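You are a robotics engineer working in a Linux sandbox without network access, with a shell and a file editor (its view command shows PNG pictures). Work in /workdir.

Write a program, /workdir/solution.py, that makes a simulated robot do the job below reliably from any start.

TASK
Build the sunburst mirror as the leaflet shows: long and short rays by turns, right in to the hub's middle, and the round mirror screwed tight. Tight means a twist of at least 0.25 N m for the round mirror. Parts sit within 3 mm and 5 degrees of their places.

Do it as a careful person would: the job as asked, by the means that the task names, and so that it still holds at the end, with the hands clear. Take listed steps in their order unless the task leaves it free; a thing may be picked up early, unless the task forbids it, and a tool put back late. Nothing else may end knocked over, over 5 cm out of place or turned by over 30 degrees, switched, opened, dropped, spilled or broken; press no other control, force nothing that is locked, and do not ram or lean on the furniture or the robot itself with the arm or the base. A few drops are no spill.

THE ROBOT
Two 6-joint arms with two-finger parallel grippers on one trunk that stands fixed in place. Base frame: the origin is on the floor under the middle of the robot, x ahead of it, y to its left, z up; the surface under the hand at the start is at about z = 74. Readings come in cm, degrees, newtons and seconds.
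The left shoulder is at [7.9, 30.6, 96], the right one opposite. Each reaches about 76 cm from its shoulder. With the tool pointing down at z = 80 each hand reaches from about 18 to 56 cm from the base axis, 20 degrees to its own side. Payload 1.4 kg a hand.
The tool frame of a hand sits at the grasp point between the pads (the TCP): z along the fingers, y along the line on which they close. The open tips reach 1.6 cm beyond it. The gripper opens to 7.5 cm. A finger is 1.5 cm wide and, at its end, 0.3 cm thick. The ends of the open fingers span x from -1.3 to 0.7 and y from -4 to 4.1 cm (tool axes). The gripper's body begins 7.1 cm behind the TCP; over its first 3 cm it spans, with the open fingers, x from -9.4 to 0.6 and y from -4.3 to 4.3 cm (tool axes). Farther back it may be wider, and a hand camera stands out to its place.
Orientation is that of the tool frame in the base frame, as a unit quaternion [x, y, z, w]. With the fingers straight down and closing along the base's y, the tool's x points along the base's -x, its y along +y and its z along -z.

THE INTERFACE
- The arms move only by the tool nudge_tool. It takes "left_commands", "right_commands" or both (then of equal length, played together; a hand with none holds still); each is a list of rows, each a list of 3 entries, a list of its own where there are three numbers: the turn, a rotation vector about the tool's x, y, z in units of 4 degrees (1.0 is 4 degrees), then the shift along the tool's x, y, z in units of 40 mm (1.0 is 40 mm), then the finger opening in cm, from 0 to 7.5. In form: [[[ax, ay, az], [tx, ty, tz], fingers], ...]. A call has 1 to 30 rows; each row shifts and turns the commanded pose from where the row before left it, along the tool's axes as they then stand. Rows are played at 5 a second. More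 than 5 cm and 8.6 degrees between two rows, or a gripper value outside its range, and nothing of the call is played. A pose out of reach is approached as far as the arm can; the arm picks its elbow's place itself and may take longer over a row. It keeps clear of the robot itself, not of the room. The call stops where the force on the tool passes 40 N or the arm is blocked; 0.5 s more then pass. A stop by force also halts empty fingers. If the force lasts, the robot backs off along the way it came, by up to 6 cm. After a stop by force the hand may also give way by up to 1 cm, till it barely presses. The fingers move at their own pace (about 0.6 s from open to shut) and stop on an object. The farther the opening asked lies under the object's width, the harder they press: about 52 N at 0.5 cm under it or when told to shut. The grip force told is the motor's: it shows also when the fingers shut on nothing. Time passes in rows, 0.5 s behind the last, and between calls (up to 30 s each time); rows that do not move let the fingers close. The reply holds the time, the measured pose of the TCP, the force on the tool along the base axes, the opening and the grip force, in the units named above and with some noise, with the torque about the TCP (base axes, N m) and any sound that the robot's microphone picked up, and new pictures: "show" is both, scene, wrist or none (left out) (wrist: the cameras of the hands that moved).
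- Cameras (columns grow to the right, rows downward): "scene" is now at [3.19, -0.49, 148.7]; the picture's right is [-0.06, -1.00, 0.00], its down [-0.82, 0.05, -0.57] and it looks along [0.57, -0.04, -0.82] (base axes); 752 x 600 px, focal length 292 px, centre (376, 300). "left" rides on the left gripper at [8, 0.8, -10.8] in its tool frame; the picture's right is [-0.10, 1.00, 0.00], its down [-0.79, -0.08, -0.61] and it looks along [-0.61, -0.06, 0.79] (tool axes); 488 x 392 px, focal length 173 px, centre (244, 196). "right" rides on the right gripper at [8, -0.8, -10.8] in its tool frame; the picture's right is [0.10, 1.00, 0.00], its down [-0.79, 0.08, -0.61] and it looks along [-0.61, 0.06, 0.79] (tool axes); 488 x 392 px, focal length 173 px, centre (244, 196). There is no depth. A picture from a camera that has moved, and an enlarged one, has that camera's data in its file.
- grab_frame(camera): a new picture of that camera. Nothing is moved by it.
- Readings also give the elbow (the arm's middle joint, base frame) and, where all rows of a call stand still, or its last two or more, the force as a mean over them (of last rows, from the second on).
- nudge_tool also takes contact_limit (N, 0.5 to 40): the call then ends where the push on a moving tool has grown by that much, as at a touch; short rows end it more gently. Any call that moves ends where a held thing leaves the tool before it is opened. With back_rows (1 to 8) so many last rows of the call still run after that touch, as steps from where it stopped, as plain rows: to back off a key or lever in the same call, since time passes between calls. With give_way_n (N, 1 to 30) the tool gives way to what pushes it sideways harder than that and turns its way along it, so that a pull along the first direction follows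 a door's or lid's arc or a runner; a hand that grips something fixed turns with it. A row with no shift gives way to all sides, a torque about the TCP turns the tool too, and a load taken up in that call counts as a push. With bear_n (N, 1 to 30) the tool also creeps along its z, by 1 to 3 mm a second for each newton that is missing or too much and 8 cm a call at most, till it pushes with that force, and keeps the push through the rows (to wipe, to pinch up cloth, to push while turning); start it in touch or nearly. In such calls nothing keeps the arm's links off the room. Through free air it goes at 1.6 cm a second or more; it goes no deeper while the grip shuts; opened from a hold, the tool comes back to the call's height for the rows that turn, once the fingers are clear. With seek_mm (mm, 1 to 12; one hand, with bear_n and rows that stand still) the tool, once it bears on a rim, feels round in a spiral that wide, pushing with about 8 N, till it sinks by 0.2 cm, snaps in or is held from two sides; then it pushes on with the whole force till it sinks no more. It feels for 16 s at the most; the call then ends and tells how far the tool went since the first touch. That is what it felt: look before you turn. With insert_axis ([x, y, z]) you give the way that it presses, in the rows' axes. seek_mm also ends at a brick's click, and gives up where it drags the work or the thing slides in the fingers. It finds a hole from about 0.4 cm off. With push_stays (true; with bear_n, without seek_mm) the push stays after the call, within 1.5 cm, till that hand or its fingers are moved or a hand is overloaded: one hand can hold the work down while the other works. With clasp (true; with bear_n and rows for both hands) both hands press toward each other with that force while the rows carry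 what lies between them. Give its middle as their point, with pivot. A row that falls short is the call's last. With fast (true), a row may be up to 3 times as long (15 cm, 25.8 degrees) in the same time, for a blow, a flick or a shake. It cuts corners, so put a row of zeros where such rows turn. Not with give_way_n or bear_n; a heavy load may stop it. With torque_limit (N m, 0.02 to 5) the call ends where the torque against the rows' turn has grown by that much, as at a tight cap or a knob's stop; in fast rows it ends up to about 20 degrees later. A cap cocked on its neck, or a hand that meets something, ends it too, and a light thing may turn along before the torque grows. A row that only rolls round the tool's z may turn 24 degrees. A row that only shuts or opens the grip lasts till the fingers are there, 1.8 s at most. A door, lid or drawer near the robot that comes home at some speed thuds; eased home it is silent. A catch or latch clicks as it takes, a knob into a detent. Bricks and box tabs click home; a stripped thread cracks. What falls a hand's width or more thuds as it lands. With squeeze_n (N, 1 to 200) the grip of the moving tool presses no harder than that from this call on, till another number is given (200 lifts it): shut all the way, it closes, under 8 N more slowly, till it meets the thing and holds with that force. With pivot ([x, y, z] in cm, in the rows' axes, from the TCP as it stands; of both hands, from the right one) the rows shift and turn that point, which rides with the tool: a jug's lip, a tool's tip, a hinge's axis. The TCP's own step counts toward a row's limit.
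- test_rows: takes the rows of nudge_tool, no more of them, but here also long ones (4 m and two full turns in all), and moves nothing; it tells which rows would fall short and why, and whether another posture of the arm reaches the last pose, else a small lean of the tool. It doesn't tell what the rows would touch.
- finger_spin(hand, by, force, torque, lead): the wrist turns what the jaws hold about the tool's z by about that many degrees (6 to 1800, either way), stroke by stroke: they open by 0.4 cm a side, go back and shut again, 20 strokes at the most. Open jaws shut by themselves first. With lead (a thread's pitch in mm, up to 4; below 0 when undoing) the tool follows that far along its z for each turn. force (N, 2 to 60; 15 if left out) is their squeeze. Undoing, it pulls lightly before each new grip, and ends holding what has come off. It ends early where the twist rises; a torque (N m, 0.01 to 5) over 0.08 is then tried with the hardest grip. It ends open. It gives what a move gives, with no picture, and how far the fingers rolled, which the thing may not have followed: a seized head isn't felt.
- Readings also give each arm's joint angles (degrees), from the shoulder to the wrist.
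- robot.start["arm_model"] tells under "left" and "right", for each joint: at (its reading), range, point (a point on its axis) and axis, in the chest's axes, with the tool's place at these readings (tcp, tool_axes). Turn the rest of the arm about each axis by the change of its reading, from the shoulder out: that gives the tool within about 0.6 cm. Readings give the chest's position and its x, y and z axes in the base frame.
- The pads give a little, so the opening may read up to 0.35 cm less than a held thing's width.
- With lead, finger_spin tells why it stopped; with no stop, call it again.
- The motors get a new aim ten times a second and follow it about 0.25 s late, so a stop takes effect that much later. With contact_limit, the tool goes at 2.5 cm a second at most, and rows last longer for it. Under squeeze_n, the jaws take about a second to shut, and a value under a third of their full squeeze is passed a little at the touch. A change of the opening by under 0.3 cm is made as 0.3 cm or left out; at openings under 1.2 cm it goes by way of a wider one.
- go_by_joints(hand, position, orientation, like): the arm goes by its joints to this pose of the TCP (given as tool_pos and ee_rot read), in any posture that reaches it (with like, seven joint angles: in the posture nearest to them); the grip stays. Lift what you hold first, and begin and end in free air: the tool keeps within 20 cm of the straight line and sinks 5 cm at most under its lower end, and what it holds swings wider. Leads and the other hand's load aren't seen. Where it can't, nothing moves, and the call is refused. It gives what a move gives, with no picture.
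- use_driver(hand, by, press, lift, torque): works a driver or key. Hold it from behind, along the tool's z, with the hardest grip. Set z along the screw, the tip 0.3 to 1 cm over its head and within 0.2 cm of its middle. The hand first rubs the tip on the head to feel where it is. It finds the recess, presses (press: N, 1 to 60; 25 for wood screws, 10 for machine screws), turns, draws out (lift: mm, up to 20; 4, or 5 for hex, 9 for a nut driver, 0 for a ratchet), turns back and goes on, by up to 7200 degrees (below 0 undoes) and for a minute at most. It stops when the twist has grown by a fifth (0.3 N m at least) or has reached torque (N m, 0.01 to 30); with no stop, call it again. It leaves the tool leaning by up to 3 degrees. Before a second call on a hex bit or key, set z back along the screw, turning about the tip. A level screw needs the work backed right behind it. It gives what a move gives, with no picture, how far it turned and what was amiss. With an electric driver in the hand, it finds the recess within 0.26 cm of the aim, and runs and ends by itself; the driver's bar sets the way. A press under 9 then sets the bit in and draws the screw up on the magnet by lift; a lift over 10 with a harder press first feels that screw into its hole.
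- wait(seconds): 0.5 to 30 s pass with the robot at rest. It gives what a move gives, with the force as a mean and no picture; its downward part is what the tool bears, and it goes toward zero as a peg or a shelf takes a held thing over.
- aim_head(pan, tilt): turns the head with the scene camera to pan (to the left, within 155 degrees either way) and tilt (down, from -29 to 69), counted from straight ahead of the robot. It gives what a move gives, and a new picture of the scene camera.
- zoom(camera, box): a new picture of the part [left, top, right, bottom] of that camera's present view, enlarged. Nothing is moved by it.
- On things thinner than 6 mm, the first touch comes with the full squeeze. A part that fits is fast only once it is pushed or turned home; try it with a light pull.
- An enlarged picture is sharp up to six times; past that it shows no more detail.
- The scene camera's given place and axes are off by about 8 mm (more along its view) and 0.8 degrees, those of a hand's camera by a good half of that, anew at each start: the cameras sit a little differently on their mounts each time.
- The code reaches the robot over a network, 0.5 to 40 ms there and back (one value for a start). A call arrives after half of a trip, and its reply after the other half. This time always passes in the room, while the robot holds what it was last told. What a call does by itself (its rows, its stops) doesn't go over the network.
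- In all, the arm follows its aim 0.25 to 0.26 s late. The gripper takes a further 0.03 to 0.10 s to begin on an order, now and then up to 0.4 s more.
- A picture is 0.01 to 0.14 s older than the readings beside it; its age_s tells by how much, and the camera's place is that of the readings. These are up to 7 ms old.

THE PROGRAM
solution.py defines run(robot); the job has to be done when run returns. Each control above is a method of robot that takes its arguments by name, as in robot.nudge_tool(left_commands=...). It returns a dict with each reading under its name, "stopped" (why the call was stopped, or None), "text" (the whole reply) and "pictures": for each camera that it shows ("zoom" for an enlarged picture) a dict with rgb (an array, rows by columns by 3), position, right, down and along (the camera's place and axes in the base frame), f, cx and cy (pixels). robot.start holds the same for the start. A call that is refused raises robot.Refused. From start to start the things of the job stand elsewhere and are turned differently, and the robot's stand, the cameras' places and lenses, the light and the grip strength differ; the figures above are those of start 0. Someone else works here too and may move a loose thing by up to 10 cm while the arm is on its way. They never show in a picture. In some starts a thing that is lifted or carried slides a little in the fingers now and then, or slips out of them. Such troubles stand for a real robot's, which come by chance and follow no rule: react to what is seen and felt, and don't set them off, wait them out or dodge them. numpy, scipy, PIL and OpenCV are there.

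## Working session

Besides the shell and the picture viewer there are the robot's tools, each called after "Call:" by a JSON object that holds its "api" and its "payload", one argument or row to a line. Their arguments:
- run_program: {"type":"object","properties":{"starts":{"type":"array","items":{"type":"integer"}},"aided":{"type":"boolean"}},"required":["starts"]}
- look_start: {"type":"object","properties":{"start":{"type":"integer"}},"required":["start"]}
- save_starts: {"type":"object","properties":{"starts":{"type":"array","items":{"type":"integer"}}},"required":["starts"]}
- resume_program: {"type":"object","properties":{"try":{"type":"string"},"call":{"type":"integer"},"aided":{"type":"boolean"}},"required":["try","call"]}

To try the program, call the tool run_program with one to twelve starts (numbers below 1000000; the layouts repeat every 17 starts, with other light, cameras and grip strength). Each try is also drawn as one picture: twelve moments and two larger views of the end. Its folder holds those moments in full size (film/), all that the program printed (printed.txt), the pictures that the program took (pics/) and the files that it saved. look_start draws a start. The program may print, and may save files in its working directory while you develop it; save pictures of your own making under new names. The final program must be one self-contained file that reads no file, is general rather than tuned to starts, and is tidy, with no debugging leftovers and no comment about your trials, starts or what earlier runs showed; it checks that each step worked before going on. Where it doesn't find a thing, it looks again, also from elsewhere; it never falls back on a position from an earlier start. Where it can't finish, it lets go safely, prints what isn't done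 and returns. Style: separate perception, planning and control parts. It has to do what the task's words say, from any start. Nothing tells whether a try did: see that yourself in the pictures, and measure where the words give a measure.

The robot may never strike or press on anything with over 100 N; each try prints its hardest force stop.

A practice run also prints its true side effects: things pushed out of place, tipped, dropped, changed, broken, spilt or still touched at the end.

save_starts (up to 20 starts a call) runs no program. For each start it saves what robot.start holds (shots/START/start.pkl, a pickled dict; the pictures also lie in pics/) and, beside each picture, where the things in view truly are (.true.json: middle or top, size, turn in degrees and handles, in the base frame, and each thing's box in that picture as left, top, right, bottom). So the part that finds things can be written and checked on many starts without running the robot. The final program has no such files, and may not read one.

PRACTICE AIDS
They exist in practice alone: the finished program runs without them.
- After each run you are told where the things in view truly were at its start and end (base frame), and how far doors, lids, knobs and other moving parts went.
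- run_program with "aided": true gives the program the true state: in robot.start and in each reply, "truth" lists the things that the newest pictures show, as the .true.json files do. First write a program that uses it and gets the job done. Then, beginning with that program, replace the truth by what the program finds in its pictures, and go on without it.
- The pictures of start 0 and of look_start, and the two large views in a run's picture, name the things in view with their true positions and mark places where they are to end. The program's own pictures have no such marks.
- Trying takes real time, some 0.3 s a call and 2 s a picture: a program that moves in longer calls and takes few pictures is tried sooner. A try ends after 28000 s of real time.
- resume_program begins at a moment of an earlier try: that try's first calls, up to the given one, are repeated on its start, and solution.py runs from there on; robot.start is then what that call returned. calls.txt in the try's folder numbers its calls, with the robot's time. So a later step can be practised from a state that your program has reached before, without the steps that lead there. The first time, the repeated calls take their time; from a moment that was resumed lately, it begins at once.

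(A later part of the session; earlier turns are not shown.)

Call:
{"api": "run_program", "payload": {
  "starts": [1001,1002,1003,1004,1005,1006,1007,1008,1009,1010,1011,1012],
  "aided": false
}}

```text
start 1001: the program ran to its end; ended at 1088 s after 694 calls; force stops 0; side effects: none; picture: runs/047_start1001/film.png
truly, at the start (base frame, cm): slotted hub middle [36.0, 3.5, 75.6], turned -155.0 degrees; long ray middle [19.9, 31.6, 75.6], turned 110.0 degrees; short ray middle [22.3, -26.4, 76.0], turned -90.0 degrees; long ray middle [26.6, 25.4, 76.0], turned 90.0 degrees; short ray middle [26.6, -26.4, 76.0], turned -90.0 degrees; long ray middle [31.0, 25.4, 76.0], turned 90.0 degrees; short ray middle [31.0, -26.4, 76.0], turned -90.0 degrees; long ray middle [35.3, 25.4, 76.0], turned 90.0 degrees; short ray middle [35.3, -26.4, 76.0], turned -90.0 degrees; long ray middle [39.7, 25.4, 76.0], turned 90.0 degrees; short ray middle [39.7, -26.4, 76.0], turned -90.0 degrees; long ray middle [44.0, 25.4, 76.0], turned 90.0 degrees; short ray middle [44.0, -26.4, 76.0], turned -90.0 degrees; long ray middle [58.4, 35.1, 74.9], turned -66.0 degrees; short ray middle [62.7, -28.8, 75.0], turned 42.0 degrees; pearl rimmed plate middle [32.8, -40.8, 75.5], turned -90.0 degrees
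truly, at the end (base frame, cm): slotted hub middle [36.8, 0.8, 75.7], turned -157.0 degrees; long ray middle [27.0, 1.2, 75.2], turned 178.0 degrees; short ray middle [29.3, -2.5, 75.2], turned -155.0 degrees; long ray middle [30.4, -6.7, 75.2], turned -130.0 degrees; short ray middle [29.6, 4.6, 75.2], turned 153.0 degrees; long ray middle [45.9, 4.8, 75.2], turned 24.0 degrees; short ray middle [35.3, 8.9, 75.2], turned 101.0 degrees; long ray middle [31.0, 8.7, 75.2], turned 127.0 degrees; short ray middle [45.1, 0.5, 75.2], turned -1.0 degrees; long ray middle [45.6, -3.8, 75.2], turned -27.0 degrees; short ray middle [34.7, -7.1, 75.2], turned -104.0 degrees; long ray middle [39.4, 10.5, 75.2], turned 76.0 degrees; short ray middle [41.7, -5.8, 75.2], turned -52.0 degrees; long ray middle [38.7, -8.9, 75.2], turned -78.0 degrees; short ray middle [42.2, 7.0, 75.2], turned 50.0 degrees; pearl rimmed plate middle [36.8, 0.7, 76.5], turned -24.0 degrees
Looking again: a long ray isn't where it was seen.
Done: the sunburst mirror is built and screwed tight.

start 1002: the program ran to its end; ended at 1285 s after 815 calls; force stops 0; side effects: none; picture: runs/047_start1002/film.png
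truly, at the start (base frame, cm): slotted hub middle [39.6, 12.4, 75.6], turned 101.0 degrees; long ray middle [27.3, 35.4, 76.0], turned 90.0 degrees; short ray middle [26.7, -12.5, 76.0], turned 107.0 degrees; long ray middle [31.6, 35.4, 76.0], turned 90.0 degrees; short ray middle [31.6, -16.4, 76.0], turned -90.0 degrees; long ray middle [36.0, 35.4, 76.0], turned 90.0 degrees; short ray middle [32.7, -6.3, 75.0], turned 69.0 degrees; long ray middle [40.3, 35.4, 76.0], turned 90.0 degrees; short ray middle [40.3, -16.4, 76.0], turned -90.0 degrees; long ray middle [44.7, 35.4, 76.0], turned 90.0 degrees; short ray middle [44.7, -16.4, 76.0], turned -90.0 degrees; long ray middle [49.0, 35.4, 76.0], turned 90.0 degrees; short ray middle [49.0, -16.4, 76.0], turned -90.0 degrees; long ray middle [64.7, 38.3, 74.9], turned -129.0 degrees; short ray middle [53.4, -16.4, 76.0], turned -90.0 degrees; pearl rimmed plate middle [32.2, -31.5, 75.5], turned 45.0 degrees
truly, at the end (base frame, cm): slotted hub middle [36.7, 7.0, 75.7], turned 98.0 degrees; long ray middle [38.3, -2.8, 75.2], turned -80.0 degrees; short ray middle [35.4, 15.1, 75.2], turned 100.0 degrees; long ray middle [26.9, 7.6, 75.2], turned 177.0 degrees; short ray middle [42.3, 13.1, 75.2], turned 49.0 degrees; long ray middle [45.4, 2.1, 75.2], turned -28.0 degrees; short ray middle [44.9, 6.4, 75.2], turned -3.0 degrees; long ray middle [30.1, -0.3, 75.2], turned -131.0 degrees; short ray middle [29.1, 3.9, 75.2], turned -157.0 degrees; long ray middle [39.5, 16.5, 75.2], turned 75.0 degrees; short ray middle [34.4, -0.9, 75.2], turned -106.0 degrees; long ray middle [46.0, 10.8, 75.2], turned 23.0 degrees; short ray middle [41.4, 0.2, 75.2], turned -54.0 degrees; long ray middle [31.1, 15.1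, 75.2], turned 125.0 degrees; short ray middle [29.6, 11.0, 75.2], turned 151.0 degrees; pearl rimmed plate middle [36.7, 6.9, 76.5], turned 71.0 degrees
Looking again: a pearl plate isn't where it was seen.
Done: the sunburst mirror is built and screwed tight.

start 1003: the program ran to its end; ended at 1306 s after 832 calls; force stops 0; side effects: none; picture: runs/047_start1003/film.png
truly, at the start (base frame, cm): slotted hub middle [42.0, -12.9, 75.6], turned 119.0 degrees; long ray middle [28.3, 27.4, 76.0], turned 77.0 degrees; short ray middle [23.0, -28.4, 75.0], turned 88.0 degrees; long ray middle [32.6, 26.4, 76.0], turned 77.0 degrees; short ray middle [31.6, -31.4, 76.0], turned -90.0 degrees; long ray middle [36.8, 25.4, 76.0], turned 77.0 degrees; short ray middle [36.0, -31.4, 76.0], turned -90.0 degrees; long ray middle [41.0, 24.4, 76.0], turned 77.0 degrees; short ray middle [40.3, -31.4, 76.0], turned -90.0 degrees; long ray middle [45.3, 23.5, 76.0], turned 77.0 degrees; short ray middle [44.7, -31.4, 76.0], turned -90.0 degrees; long ray middle [49.5, 22.5, 76.0], turned 77.0 degrees; short ray middle [49.0, -31.4, 76.0], turned -90.0 degrees; long ray middle [53.7, 21.5, 76.0], turned 77.0 degrees; short ray middle [53.4, -31.4, 76.0], turned -90.0 degrees; pearl rimmed plate middle [28.7, -45.8, 75.5], turned 2.0 degrees
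truly, at the end (base frame, cm): slotted hub middle [36.5, -2.8, 75.7], turned 115.0 degrees; long ray middle [46.2, -0.5, 75.2], turned 14.0 degrees; short ray middle [33.0, -10.1, 75.2], turned -115.0 degrees; long ray middle [28.8, -8.9, 75.2], turned -140.0 degrees; short ray middle [28.6, -4.6, 75.2], turned -166.0 degrees; long ray middle [44.3, -8.9, 75.2], turned -37.0 degrees; short ray middle [40.0, -10.1, 75.2], turned -64.0 degrees; long ray middle [32.2, 6.1, 75.2], turned 117.0 degrees; short ray middle [36.5, 5.4, 75.2], turned 91.0 degrees; long ray middle [26.9, -0.6, 75.2], turned 168.0 degrees; short ray middle [44.5, -4.6, 75.2], turned -13.0 degrees; long ray middle [40.9, 6.2, 75.2], turned 65.0 degrees; short ray middle [30.1, 2.3, 75.2], turned 142.0 degrees; long ray middle [36.6, -12.7, 75.2], turned -89.0 degrees; short ray middle [42.9, 2.3, 75.2], turned 40.0 degrees; pearl rimmed plate middle [36.5, -2.9, 76.5], turned 83.0 degrees
Looking again: a ray won't go into its slot.
Done: the sunburst mirror is built and screwed tight.

start 1004: the program ran to its end; ended at 1340 s after 832 calls; force stops 0; side effects: none; picture: runs/047_start1004/film.png
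truly, at the start (base frame, cm): slotted hub middle [39.7, 8.7, 75.6], turned 61.0 degrees; long ray middle [26.8, 33.7, 76.0], turned 86.0 degrees; short ray middle [26.4, -21.3, 76.0], turned -92.0 degrees; long ray middle [31.2, 33.4, 76.0], turned 86.0 degrees; short ray middle [31.1, -16.5, 75.8], turned 96.0 degrees; long ray middle [35.5, 33.0, 76.0], turned 86.0 degrees; short ray middle [35.1, -21.6, 76.0], turned -92.0 degrees; long ray middle [39.9, 32.7, 76.0], turned 86.0 degrees; short ray middle [39.5, -21.7, 76.0], turned -92.0 degrees; long ray middle [44.2, 32.4, 76.0], turned 86.0 degrees; short ray middle [43.8, -21.9, 76.0], turned -92.0 degrees; long ray middle [48.5, 32.1, 76.0], turned 86.0 degrees; short ray middle [48.2, -22.0, 76.0], turned -92.0 degrees; long ray middle [53.7, 35.1, 75.9], turned -90.0 degrees; short ray middle [52.5, -22.2, 76.0], turned -92.0 degrees; pearl rimmed plate middle [36.4, -36.0, 75.5], turned -92.0 degrees
truly, at the end (base frame, cm): slotted hub middle [38.0, 3.5, 75.7], turned 58.0 degrees; long ray middle [39.0, 13.3, 75.2], turned 85.0 degrees; short ray middle [31.1, -0.9, 75.2], turned -146.0 degrees; long ray middle [30.9, 10.4, 75.2], turned 137.0 degrees; short ray middle [42.3, 10.5, 75.2], turned 60.0 degrees; long ray middle [47.5, 0.3, 75.2], turned -17.0 degrees; short ray middle [43.9, -2.2, 75.2], turned -43.0 degrees; long ray middle [41.4, -5.8, 75.2], turned -69.0 degrees; short ray middle [35.2, 11.2, 75.2], turned 111.0 degrees; long ray middle [28.2, 2.2, 75.2], turned -172.0 degrees; short ray middle [37.2, -4.7, 75.2], turned -95.0 degrees; long ray middle [46.4, 8.9, 75.2], turned 34.0 degrees; short ray middle [30.2, 6.1, 75.2], turned 163.0 degrees; long ray middle [32.8, -5.0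, 75.2], turned -121.0 degrees; short ray middle [46.1, 4.5, 75.2], turned 8.0 degrees; pearl rimmed plate middle [38.0, 3.4, 76.5], turned -37.0 degrees
Looking again: a ray has come down beside its slot.
Done: the sunburst mirror is built and screwed tight.

start 1005: the program ran to its end; ended at 1211 s after 757 calls; force stops 0; side effects: none; picture: runs/047_start1005/film.png
truly, at the start (base frame, cm): slotted hub middle [32.3, -6.3, 75.6], turned 31.0 degrees; long ray middle [21.3, 29.0, 75.8], turned -85.0 degrees; short ray middle [20.8, -26.7, 76.0], turned -92.0 degrees; long ray middle [25.9, 25.1, 76.0], turned 95.0 degrees; short ray middle [25.1, -26.9, 76.0], turned -92.0 degrees; long ray middle [30.2, 25.4, 76.0], turned 95.0 degrees; short ray middle [29.5, -27.0, 76.0], turned -92.0 degrees; long ray middle [34.6, 25.8, 76.0], turned 95.0 degrees; short ray middle [33.8, -27.2, 76.0], turned -92.0 degrees; long ray middle [38.9, 26.2, 76.0], turned 95.0 degrees; short ray middle [38.2, -27.3, 76.0], turned -92.0 degrees; long ray middle [43.2, 26.6, 76.0], turned 95.0 degrees; short ray middle [42.5, -27.5, 76.0], turned -92.0 degrees; long ray middle [54.0, 26.5, 74.9], turned 87.0 degrees; short ray middle [59.8, -28.7, 75.0], turned 48.0 degrees; pearl rimmed plate middle [33.9, -41.9, 75.5], turned -2.0 degrees
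truly, at the end (base frame, cm): slotted hub middle [39.4, 0.9, 75.7], turned 28.0 degrees; long ray middle [48.5, -3.0, 75.2], turned -23.0 degrees; short ray middle [47.6, 1.3, 75.2], turned 4.0 degrees; long ray middle [29.6, 0.4, 75.2], turned -176.0 degrees; short ray middle [32.2, -3.0, 75.2], turned -151.0 degrees; long ray middle [41.2, 10.6, 75.2], turned 81.0 degrees; short ray middle [31.9, 4.1, 75.2], turned 158.0 degrees; long ray middle [32.9, 8.3, 75.2], turned 132.0 degrees; short ray middle [44.7, -5.3, 75.2], turned -49.0 degrees; long ray middle [33.6, -7.1, 75.2], turned -125.0 degrees; short ray middle [37.3, 8.8, 75.2], turned 106.0 degrees; long ray middle [48.1, 5.6, 75.2], turned 29.0 degrees; short ray middle [37.9, -7.2, 75.2], turned -100.0 degrees; long ray middle [42.1, -8.6, 75.2], turned -73.0 degrees; short ray middle [44.2, 7.5, 75.2], turned 55.0 degrees; pearl rimmed plate middle [39.3, 0.8, 76.5], turned 64.0 degrees
Looking again: the hub was moved.
Done: the sunburst mirror is built and screwed tight.

start 1006: the program ran to its end; ended at 1252 s after 779 calls; force stops 0; side effects: none; picture: runs/047_start1006/film.png
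truly, at the start (base frame, cm): slotted hub middle [43.9, 10.4, 75.6], turned -73.0 degrees; long ray middle [28.2, 37.5, 76.0], turned 92.0 degrees; short ray middle [30.3, 3.9, 75.0], turned -84.0 degrees; long ray middle [32.5, 37.7, 76.0], turned 92.0 degrees; short ray middle [31.7, -16.4, 76.0], turned -90.0 degrees; long ray middle [36.9, 37.8, 76.0], turned 92.0 degrees; short ray middle [36.0, -16.4, 76.0], turned -90.0 degrees; long ray middle [41.2, 38.0, 76.0], turned 92.0 degrees; short ray middle [40.4, -16.4, 76.0], turned -90.0 degrees; long ray middle [45.6, 38.2, 76.0], turned 92.0 degrees; short ray middle [48.4, -6.3, 75.0], turned 110.0 degrees; long ray middle [49.9, 38.3, 76.0], turned 92.0 degrees; short ray middle [49.1, -16.4, 76.0], turned -90.0 degrees; long ray middle [54.3, 38.5, 76.0], turned 92.0 degrees; short ray middle [53.4, -16.4, 76.0], turned -90.0 degrees; pearl rimmed plate middle [32.7, -31.7, 75.5], turned -161.0 degrees
truly, at the end (base frame, cm): slotted hub middle [35.8, 6.9, 75.7], turned -75.0 degrees; long ray middle [44.4, 11.7, 75.2], turned 30.0 degrees; short ray middle [40.6, 13.6, 75.2], turned 56.0 degrees; long ray middle [37.4, 16.7, 75.2], turned 81.0 degrees; short ray middle [43.9, 7.4, 75.2], turned 4.0 degrees; long ray middle [29.2, 14.3, 75.2], turned 132.0 degrees; short ray middle [28.2, 10.1, 75.2], turned 158.0 degrees; long ray middle [38.5, -2.5, 75.2], turned -73.0 degrees; short ray middle [28.6, 3.0, 75.2], turned -150.0 degrees; long ray middle [25.9, 6.4, 75.2], turned -176.0 degrees; short ray middle [33.6, 14.8, 75.2], turned 107.0 degrees; long ray middle [30.0, -1.1, 75.2], turned -125.0 degrees; short ray middle [34.4, -1.1, 75.2], turned -99.0 degrees; long ray middle [44.9, 3.2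, 75.2], turned -22.0 degrees; short ray middle [41.2, 0.8, 75.2], turned -48.0 degrees; pearl rimmed plate middle [35.8, 6.9, 76.5], turned -83.0 degrees
Done: the sunburst mirror is built and screwed tight.

start 1007: the program ran to its end; ended at 1311 s after 798 calls; force stops 0; side effects: none; picture: runs/047_start1007/film.png
truly, at the start (base frame, cm): slotted hub middle [41.5, 10.7, 75.6], turned 77.0 degrees; long ray middle [22.3, 35.4, 76.0], turned 90.0 degrees; short ray middle [20.4, -17.0, 76.0], turned -90.0 degrees; long ray middle [26.6, 35.4, 76.0], turned 90.0 degrees; short ray middle [24.8, -17.0, 76.0], turned -90.0 degrees; long ray middle [31.0, 35.4, 76.0], turned 90.0 degrees; short ray middle [29.1, -16.9, 76.0], turned -90.0 degrees; long ray middle [35.3, 35.4, 76.0], turned 90.0 degrees; short ray middle [33.5, -16.9, 76.0], turned -90.0 degrees; long ray middle [39.7, 35.4, 76.0], turned 90.0 degrees; short ray middle [37.8, -16.9, 76.0], turned -90.0 degrees; long ray middle [44.0, 35.4, 76.0], turned 90.0 degrees; short ray middle [47.6, -21.4, 76.0], turned -83.0 degrees; long ray middle [58.1, 40.6, 74.9], turned -116.0 degrees; short ray middle [58.1, -22.4, 75.0], turned 151.0 degrees; pearl rimmed plate middle [23.8, -31.6, 75.5], turned -94.0 degrees
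truly, at the end (base frame, cm): slotted hub middle [37.2, 6.7, 75.7], turned 74.0 degrees; long ray middle [46.0, 2.1, 75.2], turned -27.0 degrees; short ray middle [42.1, 0.1, 75.2], turned -52.0 degrees; long ray middle [39.1, -3.0, 75.2], turned -78.0 degrees; short ray middle [29.7, 3.5, 75.2], turned -155.0 degrees; long ray middle [39.7, 16.3, 75.2], turned 76.0 degrees; short ray middle [42.6, 13.0, 75.2], turned 50.0 degrees; long ray middle [27.3, 7.1, 75.2], turned 179.0 degrees; short ray middle [45.4, 6.4, 75.2], turned -1.0 degrees; long ray middle [30.8, -0.8, 75.2], turned -130.0 degrees; short ray middle [30.0, 10.6, 75.2], turned 153.0 degrees; long ray middle [46.3, 10.7, 75.2], turned 24.0 degrees; short ray middle [35.7, 14.8, 75.2], turned 102.0 degrees; long ray middle [31.3, 14.7, 75.2], turned 128.0 degrees; short ray middle [35.1, -1.2, 75.2], turned -104.0 degrees; pearl rimmed plate middle [37.2, 6.7, 76.5], turned 22.0 degrees
Looking again: a short ray isn't where it was seen.
Done: the sunburst mirror is built and screwed tight.

start 1008: the program ran to its end; ended at 1333 s after 842 calls; force stops 0; side effects: none; picture: runs/047_start1008/film.png
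truly, at the start (base frame, cm): slotted hub middle [46.2, -5.6, 75.6], turned 26.0 degrees; long ray middle [27.6, 29.0, 76.0], turned 87.0 degrees; short ray middle [27.3, -26.4, 76.0], turned -90.0 degrees; long ray middle [31.9, 28.8, 76.0], turned 87.0 degrees; short ray middle [26.8, -17.1, 75.0], turned -10.0 degrees; long ray middle [36.2, 28.6, 76.0], turned 87.0 degrees; short ray middle [36.0, -26.4, 76.0], turned -90.0 degrees; long ray middle [40.6, 28.4, 76.0], turned 87.0 degrees; short ray middle [40.3, -26.4, 76.0], turned -90.0 degrees; long ray middle [44.9, 28.2, 76.0], turned 87.0 degrees; short ray middle [44.7, -26.4, 76.0], turned -90.0 degrees; long ray middle [49.3, 27.9, 76.0], turned 87.0 degrees; short ray middle [51.3, -36.8, 75.8], turned 102.0 degrees; long ray middle [62.7, 26.3, 74.9], turned -30.0 degrees; short ray middle [53.4, -26.4, 76.0], turned -90.0 degrees; pearl rimmed plate middle [37.8, -40.8, 75.5], turned -90.0 degrees
truly, at the end (base frame, cm): slotted hub middle [40.0, 0.2, 75.7], turned 25.0 degrees; long ray middle [31.0, 4.4, 75.2], turned 156.0 degrees; short ray middle [31.8, 0.2, 75.2], turned -179.0 degrees; long ray middle [37.8, -9.5, 75.2], turned -102.0 degrees; short ray middle [41.8, -7.8, 75.2], turned -76.0 degrees; long ray middle [37.7, 9.8, 75.2], turned 104.0 degrees; short ray middle [34.9, 6.6, 75.2], turned 130.0 degrees; long ray middle [31.1, -4.1, 75.2], turned -154.0 degrees; short ray middle [41.8, 8.2, 75.2], turned 78.0 degrees; long ray middle [46.1, 8.0, 75.2], turned 53.0 degrees; short ray middle [47.3, -3.3, 75.2], turned -25.0 degrees; long ray middle [49.8, 0.3, 75.2], turned 1.0 degrees; short ray middle [34.9, -6.2, 75.2], turned -127.0 degrees; long ray middle [46.2, -7.5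, 75.2], turned -50.0 degrees; short ray middle [47.3, 3.8, 75.2], turned 27.0 degrees; pearl rimmed plate middle [39.9, 0.2, 76.5], turned -35.0 degrees
Done: the sunburst mirror is built and screwed tight.

start 1009: the program ran to its end; ended at 1248 s after 774 calls; force stops 0; side effects: none; picture: runs/047_start1009/film.png
truly, at the start (base frame, cm): slotted hub middle [47.0, 5.2, 75.6], turned 40.0 degrees; long ray middle [27.3, 35.4, 76.0], turned 90.0 degrees; short ray middle [27.3, -16.4, 76.0], turned -90.0 degrees; long ray middle [31.6, 35.4, 76.0], turned 90.0 degrees; short ray middle [31.6, -16.4, 76.0], turned -90.0 degrees; long ray middle [36.0, 35.4, 76.0], turned 90.0 degrees; short ray middle [36.0, -16.4, 76.0], turned -90.0 degrees; long ray middle [40.3, 35.4, 76.0], turned 90.0 degrees; short ray middle [40.3, -16.4, 76.0], turned -90.0 degrees; long ray middle [44.7, 35.4, 76.0], turned 90.0 degrees; short ray middle [46.3, -28.3, 75.8], turned 58.0 degrees; long ray middle [49.0, 35.4, 76.0], turned 90.0 degrees; short ray middle [49.0, -16.4, 76.0], turned -90.0 degrees; long ray middle [53.4, 35.4, 76.0], turned 90.0 degrees; short ray middle [71.0, -19.8, 75.0], turned -91.0 degrees; pearl rimmed plate middle [29.3, -31.0, 75.5], turned -180.0 degrees
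truly, at the end (base frame, cm): slotted hub middle [37.5, 6.5, 75.7], turned 34.0 degrees; long ray middle [36.8, -3.4, 75.2], turned -93.0 degrees; short ray middle [45.3, 4.1, 75.2], turned -16.0 degrees; long ray middle [28.0, 9.3, 75.2], turned 164.0 degrees; short ray middle [44.3, 11.2, 75.2], turned 36.0 degrees; long ray middle [44.8, -0.2, 75.2], turned -41.0 degrees; short ray middle [33.4, -0.7, 75.2], turned -118.0 degrees; long ray middle [42.3, 15.1, 75.2], turned 62.0 degrees; short ray middle [29.4, 5.2, 75.2], turned -170.0 degrees; long ray middle [33.8, 15.6, 75.2], turned 113.0 degrees; short ray middle [31.4, 12.0, 75.2], turned 139.0 degrees; long ray middle [47.3, 8.1, 75.2], turned 10.0 degrees; short ray middle [40.5, -1.2, 75.2], turned -68.0 degrees; long ray middle [29.4, 0.9, 75.2], turned -145.0 degrees; short ray middle [38.0, 14.6, 75.2], turned 87.0 degrees; pearl rimmed plate middle [37.4, 6.4, 76.5], turned -113.0 degrees
Looking again: the hub was moved.
Looking again: a short ray had to be drawn nearer.
Done: the sunburst mirror is built and screwed tight.

start 1010: the program ran to its end; ended at 1407 s after 893 calls; force stops 0; side effects: none; picture: runs/047_start1010/film.png
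truly, at the start (base frame, cm): slotted hub middle [46.7, -1.4, 75.6], turned -41.0 degrees; long ray middle [28.8, 21.1, 76.0], turned 107.0 degrees; short ray middle [24.8, -28.4, 75.7], turned 113.0 degrees; long ray middle [32.9, 22.3, 76.0], turned 107.0 degrees; short ray middle [31.7, -27.1, 76.0], turned -95.0 degrees; long ray middle [37.1, 23.6, 76.0], turned 107.0 degrees; short ray middle [36.0, -31.4, 76.0], turned -90.0 degrees; long ray middle [41.3, 24.8, 76.0], turned 107.0 degrees; short ray middle [40.4, -31.4, 76.0], turned -90.0 degrees; long ray middle [45.4, 26.1, 76.0], turned 107.0 degrees; short ray middle [44.7, -31.4, 76.0], turned -90.0 degrees; long ray middle [49.6, 27.4, 76.0], turned 107.0 degrees; short ray middle [49.1, -31.4, 76.0], turned -90.0 degrees; long ray middle [53.7, 28.6, 76.0], turned 107.0 degrees; short ray middle [67.7, -33.7, 75.0], turned 100.0 degrees; pearl rimmed plate middle [44.9, -46.7, 75.5], turned 143.0 degrees
truly, at the end (base frame, cm): slotted hub middle [37.1, -2.8, 75.7], turned -45.0 degrees; long ray middle [40.4, -12.1, 75.2], turned -69.0 degrees; short ray middle [29.3, -0.1, 75.2], turned 162.0 degrees; long ray middle [46.5, -6.0, 75.2], turned -18.0 degrees; short ray middle [30.2, -7.1, 75.2], turned -146.0 degrees; long ray middle [38.1, 7.1, 75.2], turned 85.0 degrees; short ray middle [45.3, -1.8, 75.2], turned 8.0 degrees; long ray middle [30.1, 4.2, 75.2], turned 136.0 degrees; short ray middle [41.5, 4.2, 75.2], turned 59.0 degrees; long ray middle [27.3, -4.0, 75.2], turned -172.0 degrees; short ray middle [34.4, 4.9, 75.2], turned 111.0 degrees; long ray middle [45.5, 2.6, 75.2], turned 34.0 degrees; short ray middle [36.2, -10.9, 75.2], turned -95.0 degrees; long ray middle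 [31.9, -11.2, 75.2], turned -121.0 degrees; short ray middle [42.9, -8.6, 75.2], turned -44.0 degrees; pearl rimmed plate middle [37.1, -2.8, 76.5], turned -150.0 degrees
Looking again: a short ray isn't where it was seen.
Looking again: the fingers missed a short ray.
Done: the sunburst mirror is built and screwed tight.

start 1011: the program ran to its end; ended at 1638 s after 1047 calls; force stops 0; side effects: none; picture: runs/047_start1011/film.png
truly, at the start (base frame, cm): slotted hub middle [49.0, 0.9, 75.6], turned 168.0 degrees; long ray middle [30.0, 28.4, 75.8], turned 114.0 degrees; short ray middle [33.0, -28.9, 76.0], turned -87.0 degrees; long ray middle [36.6, 25.4, 76.0], turned 90.0 degrees; short ray middle [37.3, -15.9, 75.0], turned 20.0 degrees; long ray middle [41.0, 25.4, 76.0], turned 90.0 degrees; short ray middle [41.6, -28.4, 76.0], turned -87.0 degrees; long ray middle [45.3, 25.4, 76.0], turned 90.0 degrees; short ray middle [46.0, -28.2, 76.0], turned -87.0 degrees; long ray middle [49.7, 25.4, 76.0], turned 90.0 degrees; short ray middle [52.5, -15.8, 75.0], turned 102.0 degrees; long ray middle [54.0, 25.4, 76.0], turned 90.0 degrees; short ray middle [54.7, -27.7, 76.0], turned -87.0 degrees; long ray middle [58.4, 25.4, 76.0], turned 90.0 degrees; short ray middle [59.0, -27.4, 76.0], turned -87.0 degrees; pearl rimmed plate middle [50.0, -41.9, 75.5], turned -173.0 degrees
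truly, at the end (base frame, cm): slotted hub middle [40.3, -0.4, 75.7], turned 167.0 degrees; long ray middle [36.0, 8.5, 75.2], turned 117.0 degrees; short ray middle [33.9, 4.7, 75.2], turned 142.0 degrees; long ray middle [30.6, 1.7, 75.2], turned 169.0 degrees; short ray middle [46.8, 4.9, 75.2], turned 40.0 degrees; long ray middle [44.5, 8.6, 75.2], turned 66.0 degrees; short ray middle [43.9, -7.7, 75.2], turned -63.0 degrees; long ray middle [32.6, -6.6, 75.2], turned -140.0 degrees; short ray middle [32.3, -2.3, 75.2], turned -166.0 degrees; long ray middle [40.3, -10.3, 75.2], turned -89.0 degrees; short ray middle [48.3, -2.2, 75.2], turned -12.0 degrees; long ray middle [50.0, 1.9, 75.2], turned 15.0 degrees; short ray middle [36.8, -7.8, 75.2], turned -115.0 degrees; long ray middle [48.1, -6.5, 75.2], turned -37.0 degrees; short ray middle [40.2, 7.8, 75.2], turned 91.0 degrees; pearl rimmed plate middle [40.3, -0.4, 76.5], turned -115.0 degrees
Done: the sunburst mirror is built and screwed tight.

start 1012: the program ran to its end; ended at 1308 s after 821 calls; force stops 0; side effects: none; picture: runs/047_start1012/film.png
truly, at the start (base frame, cm): slotted hub middle [57.5, 9.9, 75.6], turned 5.0 degrees; long ray middle [36.0, 36.6, 76.0], turned 72.0 degrees; short ray middle [43.2, -4.8, 75.0], turned -140.0 degrees; long ray middle [41.6, 35.4, 76.0], turned 90.0 degrees; short ray middle [41.6, -16.4, 76.0], turned -90.0 degrees; long ray middle [46.0, 35.4, 76.0], turned 90.0 degrees; short ray middle [46.0, -16.4, 76.0], turned -90.0 degrees; long ray middle [50.3, 35.4, 76.0], turned 90.0 degrees; short ray middle [50.3, -16.4, 76.0], turned -90.0 degrees; long ray middle [54.7, 35.4, 76.0], turned 90.0 degrees; short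 ray middle [54.7, -16.4, 76.0], turned -90.0 degrees; long ray middle [59.0, 35.4, 76.0], turned 90.0 degrees; short ray middle [59.0, -16.4, 76.0], turned -90.0 degrees; long ray middle [63.4, 35.4, 76.0], turned 90.0 degrees; short ray middle [60.4, -27.3, 75.8], turned -14.0 degrees; pearl rimmed plate middle [47.8, -30.8, 75.5], turned -90.0 degrees
truly, at the end (base frame, cm): slotted hub middle [45.2, 6.3, 75.7], turned 1.0 degrees; long ray middle [43.4, -3.4, 75.2], turned -100.0 degrees; short ray middle [39.9, 12.5, 75.2], turned 132.0 degrees; long ray middle [36.1, 10.2, 75.2], turned 157.0 degrees; short ray middle [46.8, 14.4, 75.2], turned 80.0 degrees; long ray middle [42.5, 16.0, 75.2], turned 106.0 degrees; short ray middle [52.5, 10.2, 75.2], turned 29.0 degrees; long ray middle [36.5, 1.7, 75.2], turned -151.0 degrees; short ray middle [52.7, 3.0, 75.2], turned -23.0 degrees; long ray middle [51.1, 14.4, 75.2], turned 55.0 degrees; short ray middle [37.0, 6.0, 75.2], turned -177.0 degrees; long ray middle [55.1, 6.7, 75.2], turned 3.0 degrees; short ray middle [40.3, -0.3, 75.2], turned -125.0 degrees; long ray middle [51.6, -1.2, 75.2], turned -49.0 degrees; short ray middle [47.3, -1.6, 75.2], turned -74.0 degrees; pearl rimmed plate middle [45.2, 6.3, 76.5], turned -106.0 degrees
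Looking again: a long ray isn't where it was seen.
Done: the sunburst mirror is built and screwed tight.
```

```bash
cd /workdir; ls; ls runs | tail -20; ls runs/047_start1001; wc -l solution.py; cat dev/t80.py | head -60
```

```text
__pycache__
dev
pics
runs
shots
solution.py
start0
046_start75
046_start76
046_start77
046_start81
046_start82
046_start83
046_start85
046_start87
047_start1001
047_start1002
047_start1003
047_start1004
047_start1005
047_start1006
047_start1007
047_start1008
047_start1009
047_start1010
047_start1011
047_start1012
calls.txt
film
film.png
pics
printed.txt
solution.py
2780 solution.py
import glob,re,sys,numpy as np
pats=sys.argv[1:] or ['03[89]','04*']
for f in sorted(sum([glob.glob('/workdir/runs/%s_*/notes.txt'%p) for p in pats],[])):
    T=[l for l in open(f) if 'TRUE hub' in l]
    def parse(l):
        m=re.search(r'TRUE hub \[(.*?)\] (\S+) gaps(.*)',l)
        return np.array(eval(m.group(1))),float(m.group(2)),[float(g.split(':')[1].split('/')[0]) for g in m.group(3).split()]
    P=[parse(l) for l in T]
    if not P or len(P[-1][2])<14: print(f.split('/')[-2],'incomplete'); continue
    b=[p for p in P if p[0][2]<75.65][-1]; e=P[-1]
    print(f.split('/')[-2],'before max %.2f'%max(b[2]),'end top3',np.sort(e[2])[-3:],'shift',np.round(e[0][:2]-b[0][:2],1),'turn',e[1]-b[1],'hub',b[0][:2])
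```

```bash
cd /workdir; cat runs/047_start1001/printed.txt | head -60; ls runs/047_start1001/film; ls runs/047_start1001/pics | wc -l; cmp solution.py runs/047_start1001/solution.py && echo same
```

```text
Looking again: a long ray isn't where it was seen.
Done: the sunburst mirror is built and screwed tight.
00_0s.png
01_41s.png
02_86s.png
03_144s.png
04_204s.png
05_327s.png
06_433s.png
07_623s.png
08_729s.png
09_833s.png
10_978s.png
11_1088s.png
334
same
```

View /workdir/runs/047_start1001/film.png

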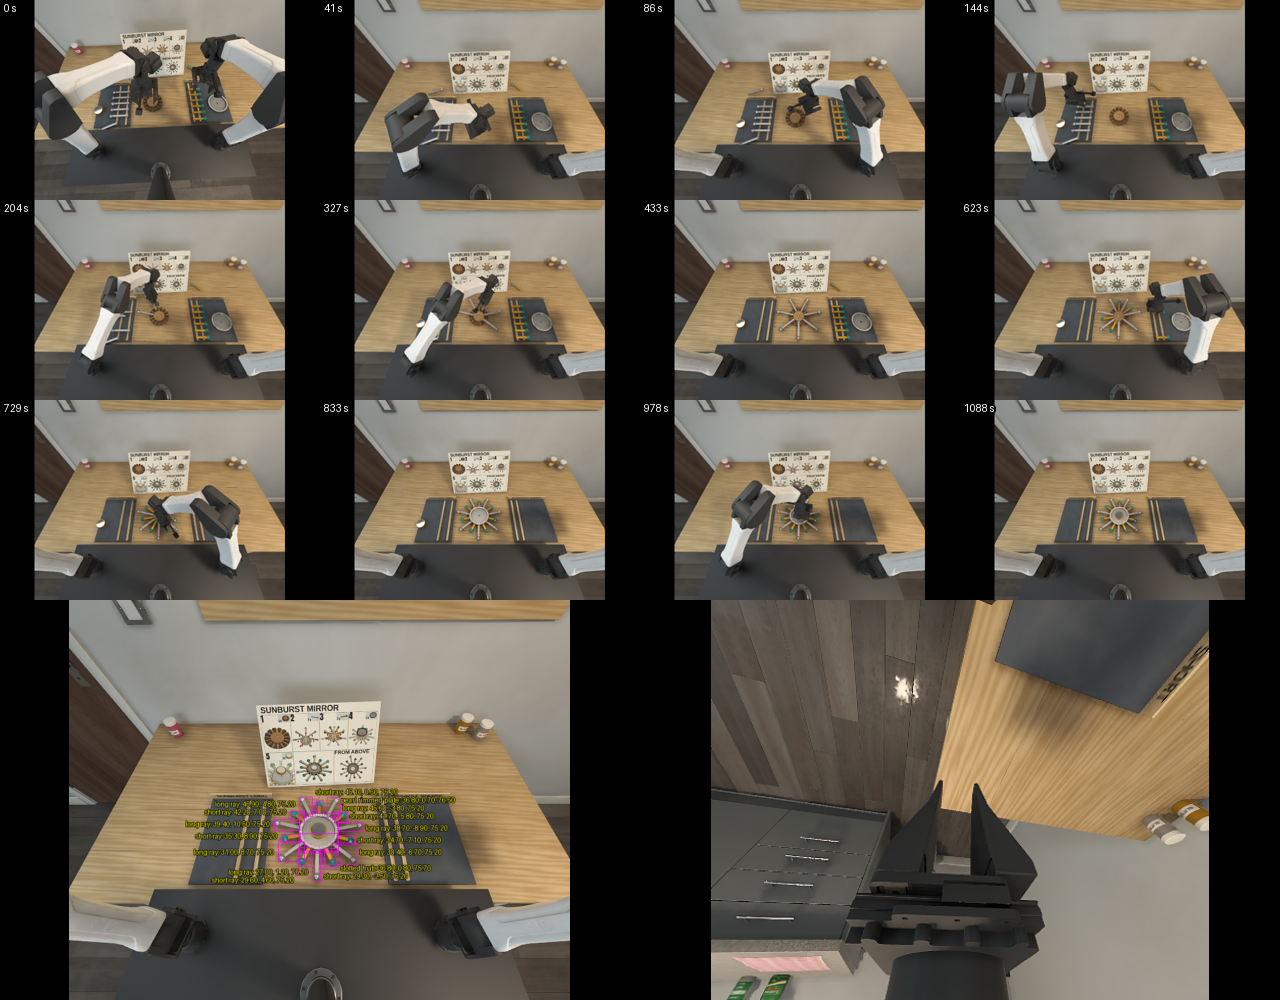

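```bash
cd /workdir; python3 - <<'E'
from PIL import Image, ImageDraw
import glob
ims=[]
for s in range(1001,1013):
    f=sorted(glob.glob(f'runs/047_start{s}/film/*.png'))[-1]
    im=Image.open(f).convert('RGB'); print(s,im.size,f.split('/')[-1])
    w,h=im.size
    c=im.crop((int(w*.28),int(h*.36),int(w*.72),int(h*.80))).resize((400,320),Image.LANCZOS)
    ImageDraw.Draw(c).text((4,4),str(s),fill=(255,0,0)); ims.append(c)
M=Image.new('RGB',(1600,960))
for i,c in enumerate(ims): M.paste(c,((i%4)*400,(i//4)*320))
M.save('/tmp/a.png')
E
tail -5 runs/047_start1001/calls.txt; ls runs/047_start1001/pics | tail -8
```

```text
1001 (640, 400) 11_1088s.png
1002 (640, 400) 11_1285s.png
1003 (640, 400) 11_1306s.png
1004 (640, 400) 11_1340s.png
1005 (640, 400) 11_1211s.png
1006 (640, 400) 11_1252s.png
1007 (640, 400) 11_1311s.png
1008 (640, 400) 11_1333s.png
1009 (640, 400) 11_1248s.png
1010 (640, 400) 11_1407s.png
1011 (640, 400) 11_1638s.png
1012 (640, 400) 11_1308s.png
690 1087.5 s zoom
691 1087.5 s zoom
692 1087.6 s zoom
693 1087.8 s zoom
694 1088.2 s zoom
744_zoom.json
744_zoom.png
745_zoom.json
745_zoom.png
746_zoom.json
746_zoom.png
747_zoom.json
747_zoom.png
```

View /tmp/a.png

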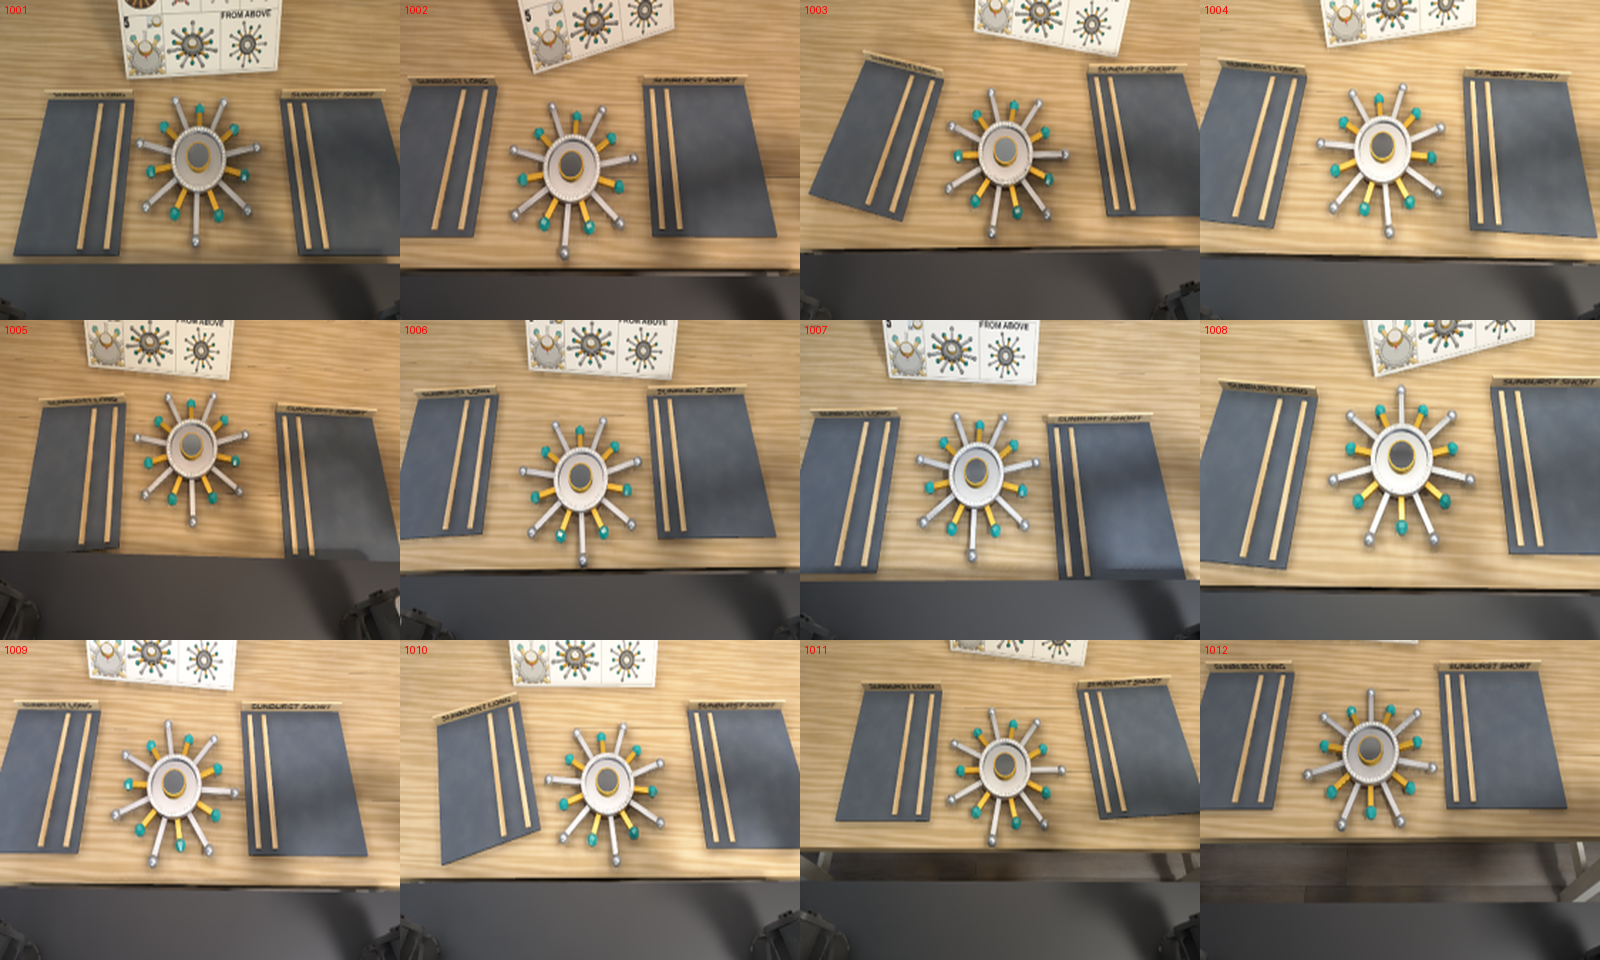

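```bash
cd /workdir; python3 - <<'E'
from PIL import Image
import glob
fs=sorted(glob.glob('runs/047_start1010/film/*.png'))
M=Image.new('RGB',(1920,400))
for i,k in enumerate((0,1,11)): M.paste(Image.open(fs[k]).convert('RGB'),(i*640,0))
M.save('/tmp/a.png')
E
grep -n -i -E "trial|start [0-9]|run [0-9]|earlier|debug|dbg|truth|open\(|pickle|TODO" solution.py | head; cat runs/047_start10*/printed.txt | sort | uniq -c
```

```text
658:    def recall(self, earlier):
660:        for other in earlier:
950:    def __init__(self, views, earlier=None):
970:        if earlier is None:
974:            self.field, self.floor = earlier.field & self.seen, earlier.floor
2239:        earlier, complete = bench.loose, mirror or len(bench.filled) == SLOTS
2249:            part.recall(earlier)
     12 Done: the sunburst mirror is built and screwed tight.
      2 Looking again: a long ray isn't where it was seen.
      1 Looking again: a pearl plate isn't where it was seen.
      1 Looking again: a ray has come down beside its slot.
      1 Looking again: a ray won't go into its slot.
      1 Looking again: a short ray had to be drawn nearer.
      2 Looking again: a short ray isn't where it was seen.
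      1 Looking again: the fingers missed a short ray.
      2 Looking again: the hub was moved.
```

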